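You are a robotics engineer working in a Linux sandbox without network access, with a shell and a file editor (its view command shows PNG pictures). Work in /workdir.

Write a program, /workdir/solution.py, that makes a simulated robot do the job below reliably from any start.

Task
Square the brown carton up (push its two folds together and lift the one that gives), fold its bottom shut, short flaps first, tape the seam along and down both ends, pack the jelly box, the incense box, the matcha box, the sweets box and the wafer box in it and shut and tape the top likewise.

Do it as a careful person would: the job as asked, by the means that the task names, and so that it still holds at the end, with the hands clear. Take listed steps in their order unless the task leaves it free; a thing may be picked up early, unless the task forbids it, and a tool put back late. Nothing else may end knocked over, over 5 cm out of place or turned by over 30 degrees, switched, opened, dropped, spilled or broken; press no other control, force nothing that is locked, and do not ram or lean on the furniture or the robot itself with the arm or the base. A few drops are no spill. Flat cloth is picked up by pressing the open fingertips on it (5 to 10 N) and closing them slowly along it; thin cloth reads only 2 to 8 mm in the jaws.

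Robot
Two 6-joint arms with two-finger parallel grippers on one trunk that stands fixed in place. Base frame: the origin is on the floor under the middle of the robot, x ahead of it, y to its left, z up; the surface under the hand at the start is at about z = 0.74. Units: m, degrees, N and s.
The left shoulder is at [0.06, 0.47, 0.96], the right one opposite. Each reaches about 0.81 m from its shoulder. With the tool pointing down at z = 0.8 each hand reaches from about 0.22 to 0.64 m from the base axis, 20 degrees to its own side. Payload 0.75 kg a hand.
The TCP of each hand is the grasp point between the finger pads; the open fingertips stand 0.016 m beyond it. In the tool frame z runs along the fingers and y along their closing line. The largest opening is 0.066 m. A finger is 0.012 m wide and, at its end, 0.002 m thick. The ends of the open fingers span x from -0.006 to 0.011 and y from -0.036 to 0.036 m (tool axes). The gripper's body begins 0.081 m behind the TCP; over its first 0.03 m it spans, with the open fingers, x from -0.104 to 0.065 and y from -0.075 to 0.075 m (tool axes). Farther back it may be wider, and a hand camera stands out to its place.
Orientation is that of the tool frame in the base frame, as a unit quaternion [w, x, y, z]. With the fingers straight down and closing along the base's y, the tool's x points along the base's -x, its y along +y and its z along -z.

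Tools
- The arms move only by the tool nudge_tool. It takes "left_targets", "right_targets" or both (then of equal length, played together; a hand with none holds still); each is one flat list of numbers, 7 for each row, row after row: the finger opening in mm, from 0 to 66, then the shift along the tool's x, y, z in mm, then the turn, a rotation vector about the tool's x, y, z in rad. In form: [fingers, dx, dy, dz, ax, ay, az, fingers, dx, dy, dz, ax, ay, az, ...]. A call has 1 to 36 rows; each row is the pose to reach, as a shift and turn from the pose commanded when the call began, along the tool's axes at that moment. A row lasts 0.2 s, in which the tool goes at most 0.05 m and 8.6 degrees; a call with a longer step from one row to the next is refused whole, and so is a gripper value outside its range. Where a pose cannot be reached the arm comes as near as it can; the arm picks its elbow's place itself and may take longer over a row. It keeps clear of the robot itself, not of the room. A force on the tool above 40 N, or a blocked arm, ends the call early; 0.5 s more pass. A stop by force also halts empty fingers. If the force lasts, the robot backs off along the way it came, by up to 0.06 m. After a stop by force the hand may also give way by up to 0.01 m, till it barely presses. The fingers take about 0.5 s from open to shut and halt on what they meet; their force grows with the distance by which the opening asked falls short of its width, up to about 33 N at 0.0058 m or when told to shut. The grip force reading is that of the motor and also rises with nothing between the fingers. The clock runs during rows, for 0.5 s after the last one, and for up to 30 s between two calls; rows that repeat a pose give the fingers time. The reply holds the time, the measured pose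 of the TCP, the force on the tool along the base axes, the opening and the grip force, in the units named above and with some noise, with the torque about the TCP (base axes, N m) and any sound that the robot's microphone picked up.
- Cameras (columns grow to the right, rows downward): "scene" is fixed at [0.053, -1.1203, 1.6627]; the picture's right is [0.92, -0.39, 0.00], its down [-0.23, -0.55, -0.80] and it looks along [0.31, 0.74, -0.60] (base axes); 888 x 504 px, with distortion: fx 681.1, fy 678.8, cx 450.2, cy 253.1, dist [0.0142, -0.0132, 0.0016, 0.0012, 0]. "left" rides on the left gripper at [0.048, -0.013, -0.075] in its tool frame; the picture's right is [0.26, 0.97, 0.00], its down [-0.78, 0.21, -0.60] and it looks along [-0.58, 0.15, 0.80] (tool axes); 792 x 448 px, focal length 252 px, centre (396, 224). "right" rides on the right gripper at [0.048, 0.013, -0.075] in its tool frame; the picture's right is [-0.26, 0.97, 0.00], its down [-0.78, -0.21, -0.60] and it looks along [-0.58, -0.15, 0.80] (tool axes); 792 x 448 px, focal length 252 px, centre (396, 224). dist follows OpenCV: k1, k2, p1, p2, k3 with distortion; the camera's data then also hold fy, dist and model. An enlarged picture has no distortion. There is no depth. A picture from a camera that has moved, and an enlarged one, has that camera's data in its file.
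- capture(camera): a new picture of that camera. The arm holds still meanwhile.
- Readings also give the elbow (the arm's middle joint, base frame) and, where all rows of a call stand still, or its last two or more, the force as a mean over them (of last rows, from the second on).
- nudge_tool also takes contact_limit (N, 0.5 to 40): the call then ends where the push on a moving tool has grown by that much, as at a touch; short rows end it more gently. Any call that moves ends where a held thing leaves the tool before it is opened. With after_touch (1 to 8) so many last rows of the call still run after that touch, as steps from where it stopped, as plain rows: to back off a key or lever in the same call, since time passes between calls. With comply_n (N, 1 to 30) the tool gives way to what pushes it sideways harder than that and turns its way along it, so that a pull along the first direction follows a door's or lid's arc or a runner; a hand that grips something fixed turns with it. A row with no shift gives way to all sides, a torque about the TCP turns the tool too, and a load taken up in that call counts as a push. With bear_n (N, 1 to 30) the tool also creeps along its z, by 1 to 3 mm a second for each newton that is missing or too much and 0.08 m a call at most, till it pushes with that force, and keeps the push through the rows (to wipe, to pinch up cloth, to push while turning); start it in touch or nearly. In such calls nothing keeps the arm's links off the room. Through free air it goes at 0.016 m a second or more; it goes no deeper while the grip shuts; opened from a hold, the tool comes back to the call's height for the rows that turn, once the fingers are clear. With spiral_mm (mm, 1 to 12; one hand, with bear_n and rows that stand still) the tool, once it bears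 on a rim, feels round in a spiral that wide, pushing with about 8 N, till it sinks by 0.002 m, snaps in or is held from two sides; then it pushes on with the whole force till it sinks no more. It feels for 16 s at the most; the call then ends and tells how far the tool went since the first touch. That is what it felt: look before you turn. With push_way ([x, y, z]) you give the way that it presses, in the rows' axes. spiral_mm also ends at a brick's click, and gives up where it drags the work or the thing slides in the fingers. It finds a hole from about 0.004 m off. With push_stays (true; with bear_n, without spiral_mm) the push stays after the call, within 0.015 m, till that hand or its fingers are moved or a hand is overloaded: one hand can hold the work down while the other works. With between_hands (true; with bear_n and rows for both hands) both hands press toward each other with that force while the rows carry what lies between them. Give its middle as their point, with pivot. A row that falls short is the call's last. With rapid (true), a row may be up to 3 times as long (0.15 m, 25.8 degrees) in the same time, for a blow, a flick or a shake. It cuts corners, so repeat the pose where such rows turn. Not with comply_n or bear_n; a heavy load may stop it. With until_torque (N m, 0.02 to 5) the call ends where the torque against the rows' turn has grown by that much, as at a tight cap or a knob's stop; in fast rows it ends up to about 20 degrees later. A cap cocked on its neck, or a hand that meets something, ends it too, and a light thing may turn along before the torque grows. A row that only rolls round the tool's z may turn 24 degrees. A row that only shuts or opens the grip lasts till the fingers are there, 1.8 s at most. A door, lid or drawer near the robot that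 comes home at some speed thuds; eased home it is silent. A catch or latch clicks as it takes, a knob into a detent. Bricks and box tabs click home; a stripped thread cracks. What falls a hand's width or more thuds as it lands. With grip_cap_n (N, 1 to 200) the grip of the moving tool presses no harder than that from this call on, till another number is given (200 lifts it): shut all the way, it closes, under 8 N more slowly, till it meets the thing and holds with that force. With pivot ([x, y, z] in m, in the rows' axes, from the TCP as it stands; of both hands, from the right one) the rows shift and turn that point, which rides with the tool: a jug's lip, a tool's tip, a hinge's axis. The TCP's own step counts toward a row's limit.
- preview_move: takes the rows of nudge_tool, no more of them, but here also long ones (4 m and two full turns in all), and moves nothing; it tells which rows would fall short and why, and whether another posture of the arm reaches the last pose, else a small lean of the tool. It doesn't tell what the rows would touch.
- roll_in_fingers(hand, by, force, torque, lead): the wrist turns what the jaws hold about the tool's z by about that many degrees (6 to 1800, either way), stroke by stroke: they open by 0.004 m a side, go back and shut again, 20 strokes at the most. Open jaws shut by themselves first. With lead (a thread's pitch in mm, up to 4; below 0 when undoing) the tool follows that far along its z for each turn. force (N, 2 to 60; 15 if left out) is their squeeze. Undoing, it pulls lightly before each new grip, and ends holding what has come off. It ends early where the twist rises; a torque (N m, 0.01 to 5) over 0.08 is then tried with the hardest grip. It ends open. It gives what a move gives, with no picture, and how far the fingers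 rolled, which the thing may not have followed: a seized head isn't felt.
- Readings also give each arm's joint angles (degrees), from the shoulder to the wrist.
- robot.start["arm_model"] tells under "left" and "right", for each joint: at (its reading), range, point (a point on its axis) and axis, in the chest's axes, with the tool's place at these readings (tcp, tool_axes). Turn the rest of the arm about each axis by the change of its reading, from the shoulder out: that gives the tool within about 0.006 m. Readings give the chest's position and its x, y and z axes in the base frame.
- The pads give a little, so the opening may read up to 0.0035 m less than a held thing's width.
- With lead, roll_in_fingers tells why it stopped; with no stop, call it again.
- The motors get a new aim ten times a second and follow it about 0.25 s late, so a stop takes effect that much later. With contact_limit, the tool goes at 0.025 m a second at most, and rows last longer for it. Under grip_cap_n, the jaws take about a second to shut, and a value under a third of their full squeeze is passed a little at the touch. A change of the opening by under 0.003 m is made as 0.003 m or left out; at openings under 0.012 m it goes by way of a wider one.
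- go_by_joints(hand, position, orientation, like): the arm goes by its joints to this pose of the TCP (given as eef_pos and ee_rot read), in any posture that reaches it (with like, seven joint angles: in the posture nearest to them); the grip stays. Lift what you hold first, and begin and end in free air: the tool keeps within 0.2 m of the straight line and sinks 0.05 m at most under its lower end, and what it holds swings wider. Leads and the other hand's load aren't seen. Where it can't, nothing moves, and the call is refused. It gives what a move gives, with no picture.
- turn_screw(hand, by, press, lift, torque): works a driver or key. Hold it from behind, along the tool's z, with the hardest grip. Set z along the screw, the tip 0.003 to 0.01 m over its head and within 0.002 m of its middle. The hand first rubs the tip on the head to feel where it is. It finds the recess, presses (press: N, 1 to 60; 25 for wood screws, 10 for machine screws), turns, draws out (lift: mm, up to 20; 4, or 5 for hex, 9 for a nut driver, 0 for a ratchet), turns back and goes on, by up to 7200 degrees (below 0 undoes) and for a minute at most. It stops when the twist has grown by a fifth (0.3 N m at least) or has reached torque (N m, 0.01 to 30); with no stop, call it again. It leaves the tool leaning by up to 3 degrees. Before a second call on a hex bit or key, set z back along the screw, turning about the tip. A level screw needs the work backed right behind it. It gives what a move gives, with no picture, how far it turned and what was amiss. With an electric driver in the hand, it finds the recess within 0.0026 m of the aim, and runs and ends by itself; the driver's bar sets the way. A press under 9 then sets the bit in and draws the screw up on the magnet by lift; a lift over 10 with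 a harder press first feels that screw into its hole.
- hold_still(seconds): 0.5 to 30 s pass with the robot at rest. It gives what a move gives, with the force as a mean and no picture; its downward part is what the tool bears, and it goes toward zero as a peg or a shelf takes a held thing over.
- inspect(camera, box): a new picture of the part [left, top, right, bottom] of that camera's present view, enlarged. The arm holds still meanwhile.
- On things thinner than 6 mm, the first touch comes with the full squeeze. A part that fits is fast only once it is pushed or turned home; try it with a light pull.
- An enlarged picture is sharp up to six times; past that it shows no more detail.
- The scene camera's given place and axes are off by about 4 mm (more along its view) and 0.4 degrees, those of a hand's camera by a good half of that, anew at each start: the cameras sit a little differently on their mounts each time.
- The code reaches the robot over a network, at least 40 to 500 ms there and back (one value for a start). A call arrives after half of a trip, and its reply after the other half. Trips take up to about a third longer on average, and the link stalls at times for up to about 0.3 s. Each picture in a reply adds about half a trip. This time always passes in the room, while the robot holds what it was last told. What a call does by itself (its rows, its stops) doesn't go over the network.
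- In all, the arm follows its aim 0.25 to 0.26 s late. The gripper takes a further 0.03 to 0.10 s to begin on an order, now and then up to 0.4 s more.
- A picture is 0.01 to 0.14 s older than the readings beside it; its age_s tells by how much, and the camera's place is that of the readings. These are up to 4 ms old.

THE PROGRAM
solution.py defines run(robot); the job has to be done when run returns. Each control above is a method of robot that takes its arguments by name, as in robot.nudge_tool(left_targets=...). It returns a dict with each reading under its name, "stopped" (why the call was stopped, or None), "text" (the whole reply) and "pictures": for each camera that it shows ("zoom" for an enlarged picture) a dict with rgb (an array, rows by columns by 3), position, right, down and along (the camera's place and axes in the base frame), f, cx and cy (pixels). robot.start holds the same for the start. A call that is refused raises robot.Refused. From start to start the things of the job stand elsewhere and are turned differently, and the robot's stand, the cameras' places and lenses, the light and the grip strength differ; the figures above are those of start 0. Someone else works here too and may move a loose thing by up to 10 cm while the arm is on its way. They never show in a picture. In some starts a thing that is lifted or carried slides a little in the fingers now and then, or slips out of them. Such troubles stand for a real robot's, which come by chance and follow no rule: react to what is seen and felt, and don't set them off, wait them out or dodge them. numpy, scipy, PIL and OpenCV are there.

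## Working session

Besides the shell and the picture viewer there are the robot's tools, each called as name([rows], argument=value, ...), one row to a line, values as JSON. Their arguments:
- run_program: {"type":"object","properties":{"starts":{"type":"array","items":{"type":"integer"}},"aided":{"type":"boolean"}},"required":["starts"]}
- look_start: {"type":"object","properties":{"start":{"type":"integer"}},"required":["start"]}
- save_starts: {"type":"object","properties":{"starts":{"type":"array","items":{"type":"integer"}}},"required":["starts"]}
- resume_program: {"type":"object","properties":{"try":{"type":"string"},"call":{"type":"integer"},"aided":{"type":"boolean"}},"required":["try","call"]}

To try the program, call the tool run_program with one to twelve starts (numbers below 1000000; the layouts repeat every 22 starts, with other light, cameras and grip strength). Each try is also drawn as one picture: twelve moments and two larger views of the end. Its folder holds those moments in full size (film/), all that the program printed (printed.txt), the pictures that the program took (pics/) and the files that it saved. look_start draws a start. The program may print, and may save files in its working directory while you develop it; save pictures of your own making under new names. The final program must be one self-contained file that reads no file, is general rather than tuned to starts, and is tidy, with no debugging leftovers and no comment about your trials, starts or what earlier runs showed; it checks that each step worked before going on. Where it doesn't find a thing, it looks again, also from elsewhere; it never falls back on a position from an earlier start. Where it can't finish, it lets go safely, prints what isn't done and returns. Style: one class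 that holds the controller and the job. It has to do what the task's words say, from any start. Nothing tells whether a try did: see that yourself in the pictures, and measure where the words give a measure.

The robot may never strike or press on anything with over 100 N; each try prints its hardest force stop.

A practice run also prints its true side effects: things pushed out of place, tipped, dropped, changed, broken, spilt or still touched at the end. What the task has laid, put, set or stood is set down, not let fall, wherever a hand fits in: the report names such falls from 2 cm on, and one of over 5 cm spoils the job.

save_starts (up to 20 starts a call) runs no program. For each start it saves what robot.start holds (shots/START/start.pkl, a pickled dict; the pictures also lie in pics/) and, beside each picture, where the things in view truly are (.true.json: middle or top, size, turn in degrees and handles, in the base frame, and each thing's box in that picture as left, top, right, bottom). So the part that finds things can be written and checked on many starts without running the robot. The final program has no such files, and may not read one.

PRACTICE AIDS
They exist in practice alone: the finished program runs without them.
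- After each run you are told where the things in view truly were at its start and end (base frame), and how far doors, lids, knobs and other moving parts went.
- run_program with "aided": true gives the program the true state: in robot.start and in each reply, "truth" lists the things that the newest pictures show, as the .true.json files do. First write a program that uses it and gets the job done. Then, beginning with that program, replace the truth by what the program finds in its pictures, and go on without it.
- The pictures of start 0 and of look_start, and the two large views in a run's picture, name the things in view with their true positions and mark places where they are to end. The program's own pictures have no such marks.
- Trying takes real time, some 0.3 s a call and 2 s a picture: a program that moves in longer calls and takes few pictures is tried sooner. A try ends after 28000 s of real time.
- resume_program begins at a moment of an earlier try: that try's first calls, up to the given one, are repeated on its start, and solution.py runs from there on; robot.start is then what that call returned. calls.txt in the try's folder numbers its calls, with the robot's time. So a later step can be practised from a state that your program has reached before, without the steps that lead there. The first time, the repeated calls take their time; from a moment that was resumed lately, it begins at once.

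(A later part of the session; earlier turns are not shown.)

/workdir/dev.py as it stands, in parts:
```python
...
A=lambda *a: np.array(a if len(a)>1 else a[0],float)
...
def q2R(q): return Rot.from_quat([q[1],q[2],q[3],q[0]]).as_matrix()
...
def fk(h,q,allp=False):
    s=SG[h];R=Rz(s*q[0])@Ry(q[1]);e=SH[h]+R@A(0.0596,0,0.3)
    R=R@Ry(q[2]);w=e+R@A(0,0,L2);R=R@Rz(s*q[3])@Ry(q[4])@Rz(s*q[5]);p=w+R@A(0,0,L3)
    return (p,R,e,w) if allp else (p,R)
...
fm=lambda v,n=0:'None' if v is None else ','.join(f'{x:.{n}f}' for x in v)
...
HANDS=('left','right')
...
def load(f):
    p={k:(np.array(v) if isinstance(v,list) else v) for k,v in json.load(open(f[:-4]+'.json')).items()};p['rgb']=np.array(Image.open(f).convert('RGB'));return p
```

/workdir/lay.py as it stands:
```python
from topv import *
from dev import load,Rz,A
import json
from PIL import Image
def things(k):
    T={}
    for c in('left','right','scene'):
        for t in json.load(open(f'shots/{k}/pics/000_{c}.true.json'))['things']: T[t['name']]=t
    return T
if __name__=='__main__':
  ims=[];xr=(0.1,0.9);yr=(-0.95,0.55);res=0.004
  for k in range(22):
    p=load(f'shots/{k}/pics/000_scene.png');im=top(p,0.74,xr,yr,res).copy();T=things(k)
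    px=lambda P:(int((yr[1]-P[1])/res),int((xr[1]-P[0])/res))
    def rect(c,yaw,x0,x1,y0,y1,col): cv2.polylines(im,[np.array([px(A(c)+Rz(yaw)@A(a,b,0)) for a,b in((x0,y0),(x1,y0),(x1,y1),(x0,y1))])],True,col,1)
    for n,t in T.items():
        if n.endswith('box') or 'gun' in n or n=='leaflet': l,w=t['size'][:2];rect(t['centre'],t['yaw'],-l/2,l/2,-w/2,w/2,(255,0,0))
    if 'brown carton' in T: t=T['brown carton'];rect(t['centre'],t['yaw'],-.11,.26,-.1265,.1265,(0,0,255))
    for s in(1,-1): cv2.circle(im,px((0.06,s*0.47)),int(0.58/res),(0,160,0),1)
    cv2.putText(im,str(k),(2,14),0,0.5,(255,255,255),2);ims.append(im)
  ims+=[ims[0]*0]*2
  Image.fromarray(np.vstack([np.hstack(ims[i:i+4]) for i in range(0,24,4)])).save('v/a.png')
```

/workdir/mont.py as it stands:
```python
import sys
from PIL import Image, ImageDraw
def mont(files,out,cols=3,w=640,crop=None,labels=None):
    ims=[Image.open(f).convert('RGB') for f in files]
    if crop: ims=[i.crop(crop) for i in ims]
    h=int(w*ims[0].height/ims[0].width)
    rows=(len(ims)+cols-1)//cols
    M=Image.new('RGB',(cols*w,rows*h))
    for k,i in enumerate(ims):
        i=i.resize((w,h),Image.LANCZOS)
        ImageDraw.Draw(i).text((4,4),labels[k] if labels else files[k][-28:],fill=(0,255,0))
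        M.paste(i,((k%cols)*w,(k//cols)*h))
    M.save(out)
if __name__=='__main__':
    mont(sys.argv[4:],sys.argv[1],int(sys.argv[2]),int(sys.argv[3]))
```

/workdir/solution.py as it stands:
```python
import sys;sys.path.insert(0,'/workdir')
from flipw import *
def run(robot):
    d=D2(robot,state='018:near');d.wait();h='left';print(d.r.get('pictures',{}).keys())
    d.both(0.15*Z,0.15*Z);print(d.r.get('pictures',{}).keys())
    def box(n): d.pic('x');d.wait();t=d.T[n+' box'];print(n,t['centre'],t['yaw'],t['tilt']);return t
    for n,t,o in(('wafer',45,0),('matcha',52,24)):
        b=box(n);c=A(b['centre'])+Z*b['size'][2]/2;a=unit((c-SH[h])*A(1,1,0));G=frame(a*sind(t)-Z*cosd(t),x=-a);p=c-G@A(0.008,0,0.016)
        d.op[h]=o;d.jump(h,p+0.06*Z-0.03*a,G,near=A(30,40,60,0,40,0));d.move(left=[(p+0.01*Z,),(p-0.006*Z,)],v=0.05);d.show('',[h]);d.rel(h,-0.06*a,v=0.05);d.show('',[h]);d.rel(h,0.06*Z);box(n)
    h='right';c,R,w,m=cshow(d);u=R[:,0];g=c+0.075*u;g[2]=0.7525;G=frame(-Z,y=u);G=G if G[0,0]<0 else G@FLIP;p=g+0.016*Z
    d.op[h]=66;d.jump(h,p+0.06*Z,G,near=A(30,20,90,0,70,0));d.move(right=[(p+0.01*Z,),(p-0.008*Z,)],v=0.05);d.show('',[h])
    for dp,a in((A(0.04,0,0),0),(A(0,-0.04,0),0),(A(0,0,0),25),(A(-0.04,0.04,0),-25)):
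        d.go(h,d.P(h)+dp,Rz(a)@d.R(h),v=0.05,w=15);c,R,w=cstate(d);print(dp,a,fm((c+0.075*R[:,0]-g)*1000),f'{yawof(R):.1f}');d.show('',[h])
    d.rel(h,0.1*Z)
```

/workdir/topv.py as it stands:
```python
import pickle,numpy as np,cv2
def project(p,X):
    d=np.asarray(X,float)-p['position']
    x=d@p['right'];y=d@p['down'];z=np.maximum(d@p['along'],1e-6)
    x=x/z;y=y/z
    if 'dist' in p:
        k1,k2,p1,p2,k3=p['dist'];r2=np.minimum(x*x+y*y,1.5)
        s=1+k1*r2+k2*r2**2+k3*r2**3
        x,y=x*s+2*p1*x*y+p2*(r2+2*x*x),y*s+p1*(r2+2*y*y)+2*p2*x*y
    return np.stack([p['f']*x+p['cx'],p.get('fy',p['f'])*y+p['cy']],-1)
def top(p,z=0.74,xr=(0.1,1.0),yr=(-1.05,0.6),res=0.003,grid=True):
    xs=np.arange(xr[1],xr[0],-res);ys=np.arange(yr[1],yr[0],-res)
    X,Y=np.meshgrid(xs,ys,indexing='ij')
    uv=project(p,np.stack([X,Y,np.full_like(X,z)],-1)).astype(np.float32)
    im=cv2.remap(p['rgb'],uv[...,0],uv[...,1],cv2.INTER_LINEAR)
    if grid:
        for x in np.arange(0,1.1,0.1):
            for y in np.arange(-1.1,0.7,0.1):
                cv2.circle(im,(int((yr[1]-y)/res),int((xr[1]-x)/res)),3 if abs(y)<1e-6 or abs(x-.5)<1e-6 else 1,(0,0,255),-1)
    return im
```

```bash
cd /workdir && python3 lay.py && python3 -c "
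from lay import *
for k in range(22):
    T=things(k);f=lambda n:(lambda t:'%s(%.2f,%.2f,%d)'%(n[0],t['centre'][0],t['centre'][1],t['yaw']))(T[n]) if n in T else n[0]+'?'
    g=T.get('red tape gun');l=T.get('leaflet')
    print(k,f('brown carton'),' '.join(f(n+' box') for n in('jelly','incense','matcha','sweets','wafer')),'H(%.2f,%.2f,%d)'%(*g['handles'][0][:2],g['yaw']) if g else 'g?', (l['centre'],l['yaw']) if l else '')
print(l)
"
```

```text
0 b(0.37,-0.26,-17) j(0.39,0.20,-97) i(0.49,0.07,-10) m(0.40,-0.03,94) s(0.31,0.08,-152) w(0.54,0.20,-148) H(0.35,-0.58,0) 
1 b? j(0.30,0.05,-133) i(0.42,-0.06,-78) m(0.61,-0.10,85) s(0.29,-0.07,-9) w(0.51,0.04,106) g? 
2 b(0.41,-0.37,-95) j(0.28,-0.03,-134) i(0.59,-0.16,-89) m(0.40,-0.06,103) s(0.38,0.09,37) w(0.32,-0.17,-79) g? 
3 b(0.41,-0.32,-57) j(0.27,-0.05,106) i(0.41,-0.11,37) m(0.38,0.00,-155) s(0.63,-0.26,159) w(0.54,-0.03,-55) H(0.33,-0.74,6) 
4 b(0.40,-0.30,-76) j(0.38,-0.03,-133) i(0.35,0.12,8) m(0.64,-0.07,-66) s(0.50,-0.04,-56) w(0.60,0.13,1) g? 
5 b(0.50,-0.15,-90) j(0.42,0.22,-93) i(0.67,0.16,-92) m(0.34,0.09,6) s(0.55,0.24,-140) w(0.53,0.04,-94) g? 
6 b? j(0.34,0.07,-107) i(0.57,0.14,-24) m(0.51,0.03,-97) s(0.46,0.16,145) w(0.62,0.25,-85) g? 
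7 b(0.45,-0.27,-87) j(0.26,-0.04,-90) i(0.35,-0.03,-35) m(0.60,-0.06,-1) s(0.43,0.13,114) w(0.56,0.11,0) g? 
8 b(0.43,-0.13,-98) j(0.35,0.07,-83) i(0.43,0.10,-92) m(0.62,0.04,87) s(0.49,0.24,-131) w(0.62,0.15,24) g? 
9 b(0.46,-0.25,-61) j(0.47,0.13,-37) i(0.44,-0.02,25) m(0.62,-0.15,122) s(0.34,0.10,9) w(0.63,0.11,-67) g? 
10 b(0.50,-0.15,-97) j(0.38,0.13,178) i(0.54,0.04,-116) m(0.68,0.13,-73) s(0.65,0.25,43) w(0.55,0.13,178) g? 
11 b(0.43,-0.27,-119) j(0.45,0.07,-69) i(0.58,-0.09,100) m(0.45,-0.06,149) s(0.30,0.09,-114) w(0.28,-0.02,15) g? 
12 b(0.46,-0.19,-92) j(0.42,0.19,-50) i(0.37,0.02,-76) m(0.46,0.04,-43) s(0.55,-0.03,-88) w(0.56,0.19,15) g? 
13 b(0.45,-0.16,-80) j(0.34,0.11,77) i(0.51,0.12,34) m(0.62,-0.05,-27) s(0.47,0.24,141) w(0.68,0.13,-119) g? 
14 b(0.42,-0.18,-26) j(0.44,0.27,109) i(0.45,0.11,65) m(0.54,0.00,89) s(0.34,0.06,96) w(0.63,0.10,-97) g? 
15 b(0.50,-0.25,-110) j(0.36,0.07,101) i(0.45,0.03,68) m(0.56,0.21,2) s(0.53,0.07,-98) w(0.57,-0.06,12) H(0.52,-0.57,-7) 
16 b? j(0.35,0.12,69) i(0.32,-0.09,41) m(0.63,0.08,175) s(0.41,-0.03,86) w(0.50,0.19,53) g? 
17 b? j(0.37,0.12,-16) i(0.35,-0.04,-117) m(0.56,-0.02,17) s(0.59,0.11,-162) w(0.46,-0.05,-106) g? 
18 b(0.39,-0.23,-85) j(0.33,0.03,118) i(0.43,0.04,82) m(0.53,-0.04,0) s(0.49,0.17,-58) w(0.61,-0.17,-11) g? 
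19 b? j(0.31,0.02,-176) i(0.45,0.24,-75) m(0.37,0.10,-84) s(0.47,0.06,-29) w(0.61,0.06,171) H(0.41,-0.53,5) 
20 b(0.46,-0.22,-79) j(0.52,0.10,-107) i(0.29,-0.07,-147) m(0.57,0.24,-94) s(0.43,0.02,81) w(0.37,0.12,175) g? 
21 b(0.44,-0.22,-60) j(0.39,0.05,77) i(0.49,0.03,-37) m(0.40,0.21,65) s(0.60,0.14,-47) w(0.59,-0.09,105) g? ([0.759, -0.154, 0.873], -88.0)
{'name': 'leaflet', 'centre': [0.759, -0.154, 0.873], 'size': [0.42, 0.193, 0.265], 'yaw': -88.0, 'tilt': 0, 'foot_top_z': [0.74, 1.005], 'box': [192, 22, 414, 272]}
```

View /workdir/v/a.png

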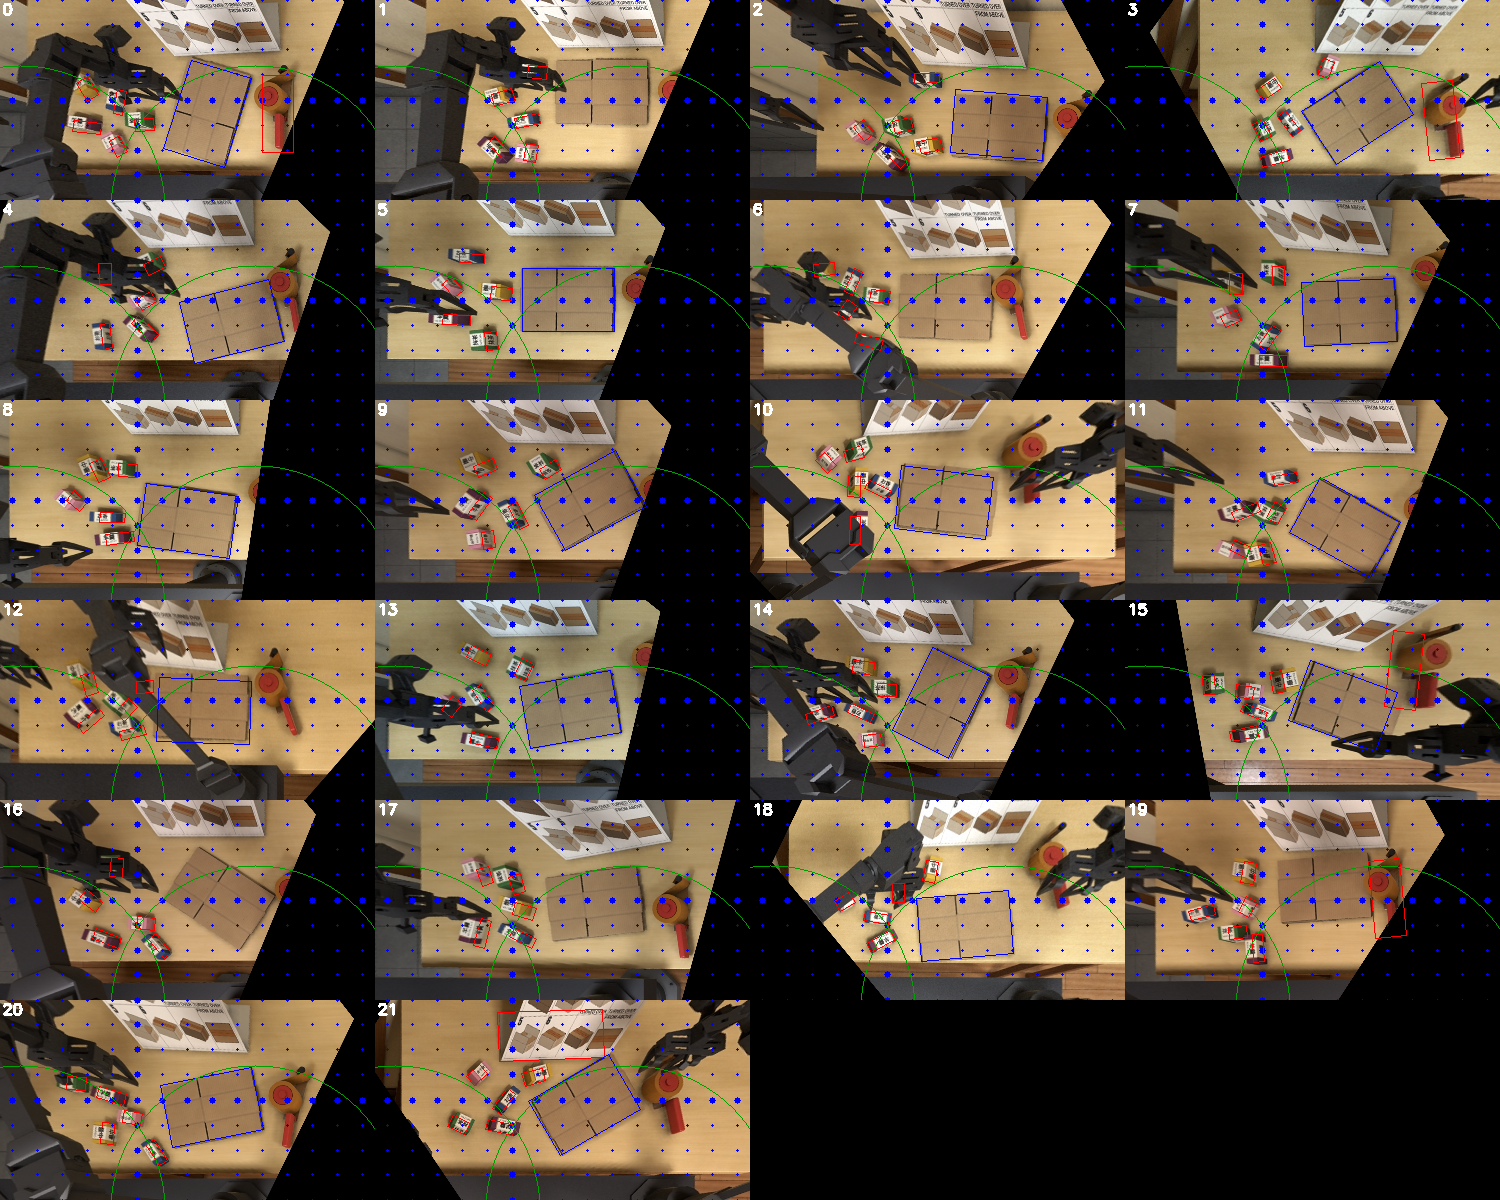

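```bash
cd /workdir && cat runs/008_start8/solution.py; python3 -c "
from dev import *
import pickle
for k in list(range(22))+[22,30]:
    s=pickle.load(open(f'shots/{k}/start.pkl','rb'));p=s['pictures']
    e=[np.linalg.norm(fk(h,np.delete(A(s[h+'_joint angles']),2))[0]-s[h+'_eef_pos'])*1000 for h in HANDS]
    M=[q2R(s[h+'_ee_rot']).T@(p[h]['position']-A(s[h+'_eef_pos']))*1000 for h in HANDS]
    print(k,fm(e,1),fm(p['scene']['position'],2),round(p['scene']['f']),p['scene']['rgb'].shape[:2],round(p['left']['f']),round(p['right']['f']),'dist' in p['left'],fm(M[0]),fm(M[1]),fm(s['left_eef_pos'],2),fm(s['right_eef_pos'],2))
print(s.keys(),p['left'].keys(),p['scene'].keys())
"
```

```text
import sys;sys.path.insert(0,'/workdir')
from dev import *
import pickle
def run(robot):
    d=Dev(robot);rng=np.random.default_rng(1)
    c=A(0.416,-0.202,0.75);log=[]
    park={'left':A(0,-20,110,0,80,0),'right':A(-25,-20,110,0,80,0)}
    def safe(h,p,R):
        pts=[p+R@x for x in ([0,0,0.02],[-.11,0,-.1],[.07,.08,-.08],[.07,-.08,-.08],[0,0,-.2])]
        return all(x[2]>0.82 and 0.2<x[0]<0.68 for x in pts)
    for h in HANDS:
        d.joints(h,*fk(h,park[h]),like=park[h])
    for h in ('right','left'):
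        q0=park[h];n=0
        while n<28:
            q=A(rng.uniform(-15,75),rng.uniform(-30,55),rng.uniform(30,135),rng.uniform(-100,100),rng.uniform(20,110),rng.uniform(-160,160))
            p,R=fk(h,q);cam=handcam(h,p,R);uv=project(cam,c);dist=np.linalg.norm(cam['position']-c)
            if abs(uv[0]-396)>90 or abs(uv[1]-110)>50 or not 0.27<dist<0.5 or cam['position'][2]<0.93: continue
            path=jpath(h,q0,q)
            if not all(safe(h,*x) for x in path[3:]): continue
            d.move(**{h:path},v=0.24,w=42,hold=2);q0=q;n+=1
            pic=d.robot.capture(camera=h)['pictures'][h]
            log.append(dict(h=h,qc=q,r={k:v for k,v in d.r.items() if k not in('text','truth','pictures')},pic=pic,prev=path[max(-3,-len(path))]))
        d.joints(h,*fk(h,park[h]),like=park[h])
    pickle.dump(log,open('log.pkl','wb'))
    d.pic('s')
0 0.2,0.6 0.05,-1.12,1.66 681 (504, 888) 252 252 False 47,-13,-76 48,13,-75 0.29,0.04,1.05 0.39,-0.37,0.98
1 0.5,0.2 0.26,-0.90,1.54 656 (504, 888) 252 252 False 47,-12,-75 48,12,-75 0.29,0.04,1.07 0.47,-0.37,0.97
2 0.6,0.5 -0.02,-0.93,1.39 681 (504, 888) 252 252 False 49,-13,-75 47,12,-75 0.28,-0.05,0.94 0.36,-0.41,1.00
3 0.6,0.3 -0.07,0.52,1.78 681 (504, 888) 252 252 False 47,-13,-76 48,13,-75 0.41,0.56,0.93 0.31,-0.44,1.07
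4 0.5,0.3 0.21,-0.86,1.47 618 (504, 888) 252 252 False 47,-13,-75 48,13,-75 0.35,0.00,0.99 0.43,-0.34,0.97
5 0.6,0.5 0.26,-0.79,1.36 681 (504, 888) 252 252 False 47,-13,-75 48,13,-75 0.32,0.16,1.07 0.39,-0.16,0.98
6 0.6,0.2 0.01,-0.87,1.86 681 (504, 888) 252 252 False 47,-13,-75 48,13,-75 0.34,0.11,1.00 0.32,-0.14,1.05
7 0.3,0.4 0.14,-0.90,1.41 660 (504, 888) 252 252 False 47,-12,-75 48,12,-75 0.35,0.05,0.99 0.37,-0.37,1.07
8 0.5,0.6 0.38,-0.73,1.52 681 (504, 888) 252 252 False 47,-13,-75 48,13,-75 0.32,0.15,1.03 0.33,-0.14,1.05
9 0.7,0.2 0.23,-0.84,1.40 667 (504, 888) 252 252 False 48,-13,-75 47,13,-76 0.29,0.02,1.06 0.35,-0.23,1.06
10 0.3,0.8 -0.06,0.72,1.65 572 (504, 888) 252 252 False 48,-12,-75 48,12,-75 0.33,0.71,1.00 0.37,-0.19,1.00
11 0.3,0.5 0.20,-0.94,1.40 617 (504, 888) 252 252 False 47,-13,-75 48,13,-75 0.29,0.05,1.05 0.40,-0.34,1.07
12 0.2,0.4 -0.45,-1.07,1.92 681 (504, 888) 252 252 False 48,-13,-75 47,13,-75 0.34,0.08,0.98 0.45,-0.27,0.98
13 0.6,0.4 0.32,-0.74,1.45 631 (504, 888) 252 252 False 47,-13,-75 48,13,-75 0.34,0.11,1.03 0.39,-0.16,0.98
14 0.5,0.4 0.02,-0.95,1.65 681 (504, 888) 252 252 False 47,-13,-75 48,13,-75 0.34,0.10,1.03 0.36,-0.21,1.03
15 0.1,0.7 0.39,0.64,1.36 587 (504, 888) 252 252 False 48,-13,-75 47,13,-76 0.35,0.04,0.99 0.43,-0.35,1.05
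16 0.7,0.4 0.20,-0.82,1.52 614 (504, 888) 252 252 False 48,-13,-75 47,12,-75 0.35,0.05,0.98 0.42,-0.32,1.03
17 0.4,0.2 0.22,-1.24,1.66 681 (504, 888) 252 252 False 48,-13,-75 48,13,-75 0.38,0.63,0.93 0.36,-0.35,1.07
18 0.4,0.4 0.00,0.24,1.63 601 (504, 888) 252 252 False 48,-12,-75 47,12,-75 0.35,0.07,0.99 0.37,-0.37,1.04
19 0.3,0.8 0.11,-0.84,1.41 681 (504, 888) 252 252 False 47,-13,-76 49,13,-75 0.27,0.10,1.07 0.35,-0.22,1.03
20 0.3,0.1 0.06,-1.04,1.64 681 (504, 888) 252 252 False 48,-13,-75 47,13,-75 0.35,0.04,0.99 0.40,-0.32,1.07
21 0.3,0.4 -0.05,0.55,1.75 681 (504, 888) 252 252 False 48,-13,-75 47,13,-75 0.37,0.65,0.97 0.46,-0.28,0.99
22 0.7,0.5 0.12,-0.87,1.42 681 (504, 888) 252 252 False 48,-12,-76 47,12,-75 0.35,0.07,1.00 0.42,-0.36,1.02
30 0.3,0.4 0.04,-1.35,1.88 681 (504, 888) 252 252 False 48,-12,-75 48,12,-75 0.32,0.15,1.05 0.39,-0.15,0.98
dict_keys(['stopped', 'text', 'clock', 'left_eef_pos', 'left_ee_rot', 'left_ft_force', 'left_moment', 'left_opening', 'left_grip_force', 'left_joint angles', 'left_elbow', 'right_eef_pos', 'right_ee_rot', 'right_ft_force', 'right_moment', 'right_opening', 'right_grip_force', 'right_joint angles', 'right_elbow', 'chest position', 'chest axes', 'pictures', 'arm_model']) dict_keys(['position', 'right', 'down', 'along', 'f', 'cx', 'cy', 'age_s', 'rgb']) dict_keys(['position', 'right', 'down', 'along', 'f', 'cx', 'cy', 'fy', 'dist', 'model', 'age_s', 'rgb'])
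```

```bash
cd /workdir && python3 mont.py v/a.png 2 790 shots/3/pics/000_left.png shots/3/pics/000_right.png shots/13/pics/000_left.png shots/21/pics/000_right.png shots/7/pics/000_left.png shots/16/pics/000_left.png
```

```text
(no output)
```

View /workdir/v/a.png

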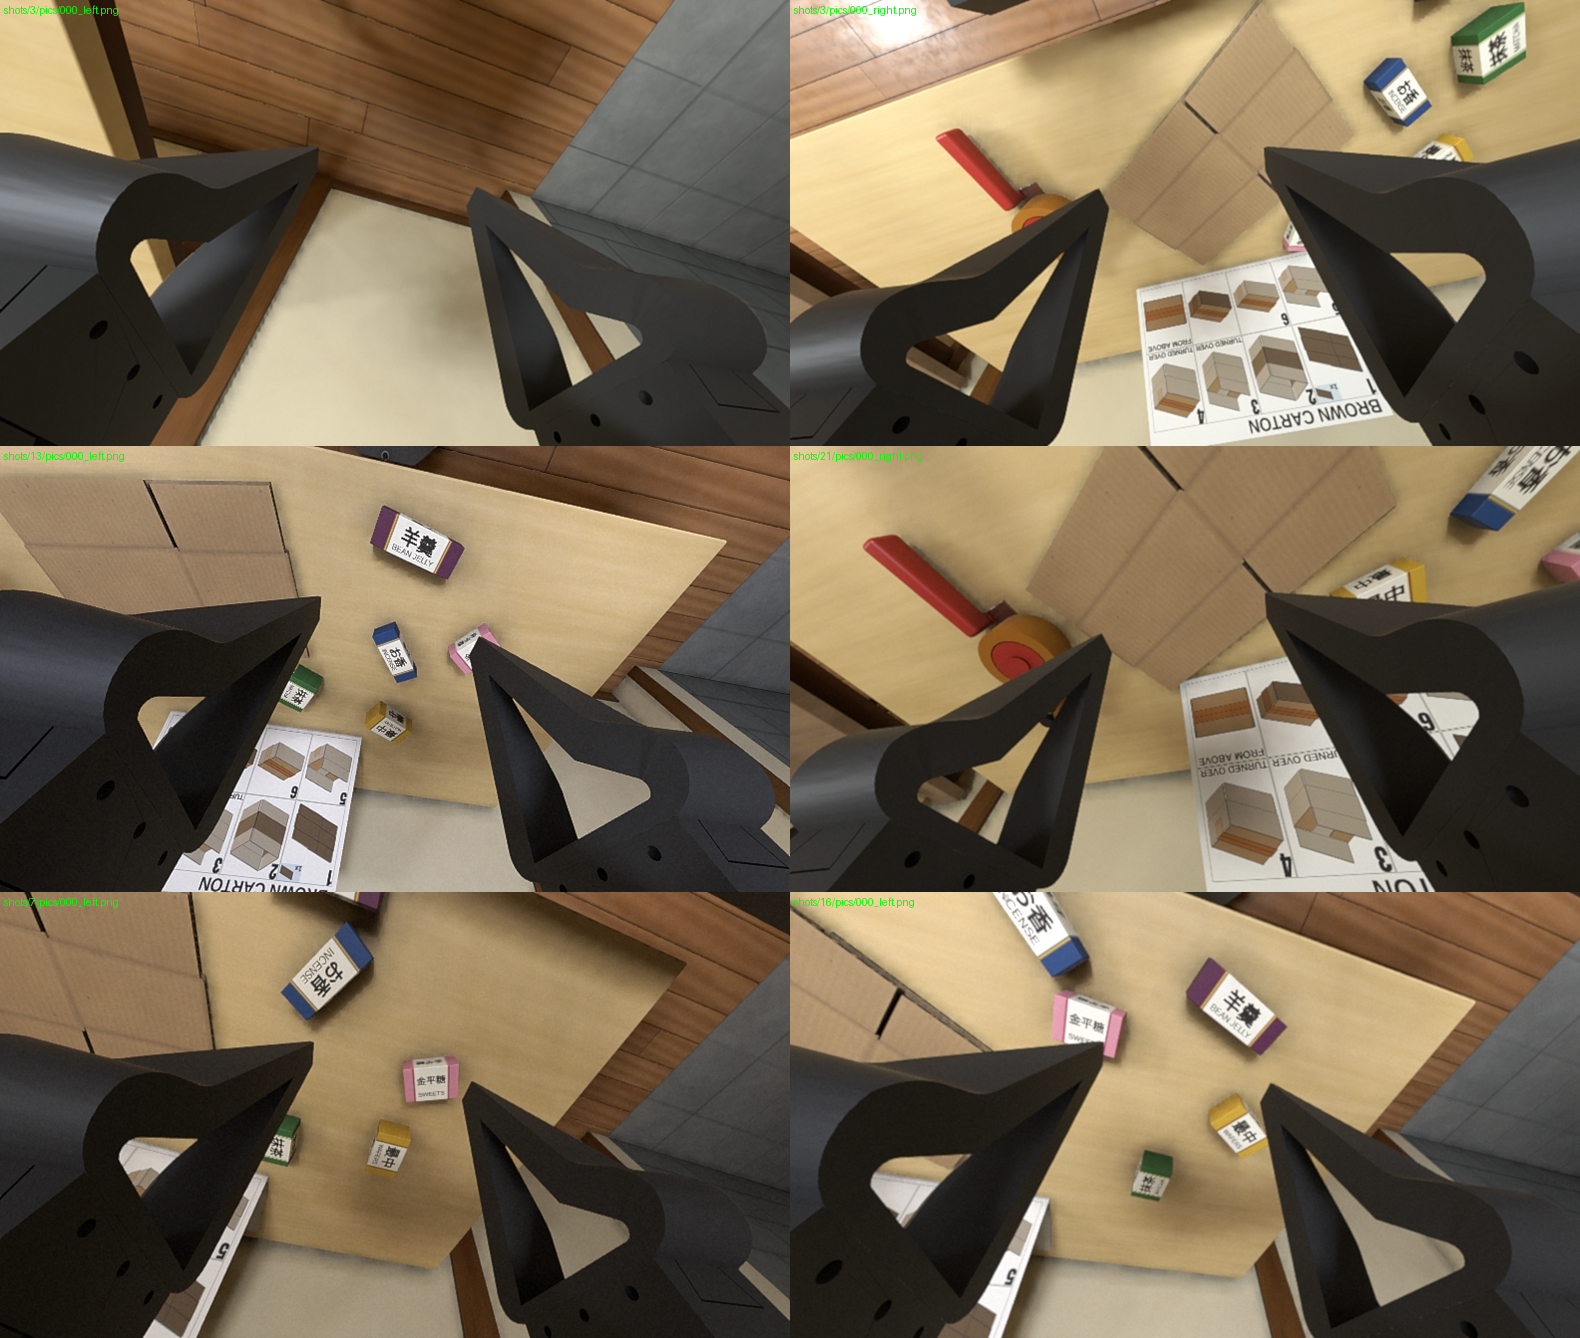

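```bash
cd /workdir && cat runs/*/printed.txt | grep '   !' | sed 's/[0-9.-]\+/N/g' | cut -c1-210 | sort | uniq -c | sort -rn | head -30; python3 -c "
import pickle
s=pickle.load(open('shots/3/start.pkl','rb'));print(s['text'][:1500]); print(s['arm_model']['left'])"
```

```text
     18    ! heard: rip
     16    ! stops so far: N, the hardest at N N
     15    ! stopped in row N (right hand): the force on the tool passed its limit at N N (the readings are from after the stop); the commanded pose is now the measured one
      9    ! left hand out of reach, approached as far as the arm can: row N (row N: the arm would meet the robot's body; short by N m and N degrees)
      7    ! heard: rip, rip
      3    ! stopped in row N (right hand): the held thing left the tool; the commanded pose is now the measured one
      3    ! right hand out of reach, approached as far as the arm can: row N (row N: joint N at its end (N is at the shoulder); short by N m and N degrees)
      2    ! stopped in row N (left hand): the force on the tool passed its limit at N N (the readings are from after the stop); the commanded pose is now the measured one
      2    ! stopped in row N (left hand): the force on the tool changed by as much as was asked; the commanded pose now lies on the row's line, as far along as the tool got
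      2    ! heard: snap, rip
      2    ! heard: snap
      1 left N sing; right N keep;    ! stopped in row N (right hand): the force on the tool passed its limit at N N (the readings are from after the stop); the commanded pose is now the measured one
      1 held wafer box N    ! stopped in row N (left hand): the held thing left the tool; the commanded pose is now the measured one
      1    ! stopped in row N (right hand): the force on the tool changed by as much as was asked; the commanded pose now lies on the row's line, as far along as the tool got
      1    ! left hand out of reach, approached as far as the arm can: row N (row N: the arm can't take that pose from this posture; short by N m and N degrees)
      1    ! heard: thud
      1    ! heard: rip, snap
clock: 0.0
left_eef_pos: [0.409, 0.5604, 0.9311]
left_ee_rot: [-0.018, 0.0, 1.0, -0.003]
left_ft_force: [-0.7, 0.1, 1.1]
left_moment: [-0.01, 0.07, -0.03]
left_opening: 0.066
left_grip_force: 0.0
left_joint angles: [-14.5, 6.5, 0.0, 107.1, -0.1, 68.5, -14.5]
left_elbow: [0.15, 0.4927, 1.2509]
right_eef_pos: [0.3118, -0.4364, 1.0747]
right_ee_rot: [-0.004, -0.001, 1.0, -0.002]
right_ft_force: [-0.3, -0.6, 0.1]
right_moment: [-0.01, -0.02, -0.01]
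right_opening: 0.066
right_grip_force: 0.0
right_joint angles: [7.7, -19.5, 0.0, 107.3, -0.1, 92.7, 7.6]
right_elbow: [0.0161, -0.476, 1.263]
chest position: [-0.0001, 0.0002, 0.96]
chest axes: [[1.0, -0.0002, 0.0], [0.0002, 1.0, 0.0], [0.0, 0.0, 1.0]]
{'at': [-14.48, 6.52, 0.0, 107.14, -0.11, 68.51, -14.48], 'range': [[-175.0, 175.0], [-104.0, 70.0], [0.0, 0.0], [2.0, 178.0], [-175.0, 175.0], [-105.0, 126.0], [-175.0, 175.0]], 'point': [[0.06, 0.47, -0.0481], [0.06, 0.47, 0.0], [0.06, 0.47, 0.0], [0.1502, 0.4933, 0.2913], [0.3276, 0.5391, 0.2111], [0.4163, 0.562, 0.171], [0.4124, 0.5612, 0.0663]], 'axis': [[0.0, 0.0, -1.0], [-0.2501, 0.9682, 0.0], [0.0, 0.0, 0.0], [-0.2501, 0.9682, 0.0], [-0.8869, -0.2291, 0.4012], [-0.2493, 0.9684, 0.0018], [0.037, 0.0077, 0.9993]], 'slides': [False, False, False, False, False, False, False], 'tcp': [0.409, 0.5605, -0.0287], 'tool_axes': [[-0.9993, 0.0002, 0.0362], [-0.0001, 1.0, -0.0077], [-0.0363, -0.0077, -0.9993]]}
```

```bash
cd /workdir && ls runs/049_start8 runs/049_start8/pics runs/055_start8 runs/063_start8 | head -70; python3 mont.py v/a.png 2 790 runs/049_start8/p00_up.png runs/055_start8/p00_gun.png runs/055_start8/p01_wall2.png runs/063_start8/p01_rest.png
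```

```text
runs/049_start8:
calls.txt
film
film.png
p00_up.png
p01_near.png
pics
printed.txt
solution.py
st_near.pkl
st_turned.pkl

runs/049_start8/pics:
165_right.json
165_right.png
170_scene.json
170_scene.png

runs/055_start8:
calls.txt
film
film.png
p00_gun.png
p01_wall2.png
pics
printed.txt
solution.py
st_taped.pkl

runs/063_start8:
calls.txt
film
film.png
p00_fold.png
p01_rest.png
pics
printed.txt
solution.py
st_bent.pkl
st_in.pkl
st_rest.pkl
st_wedge.pkl
```

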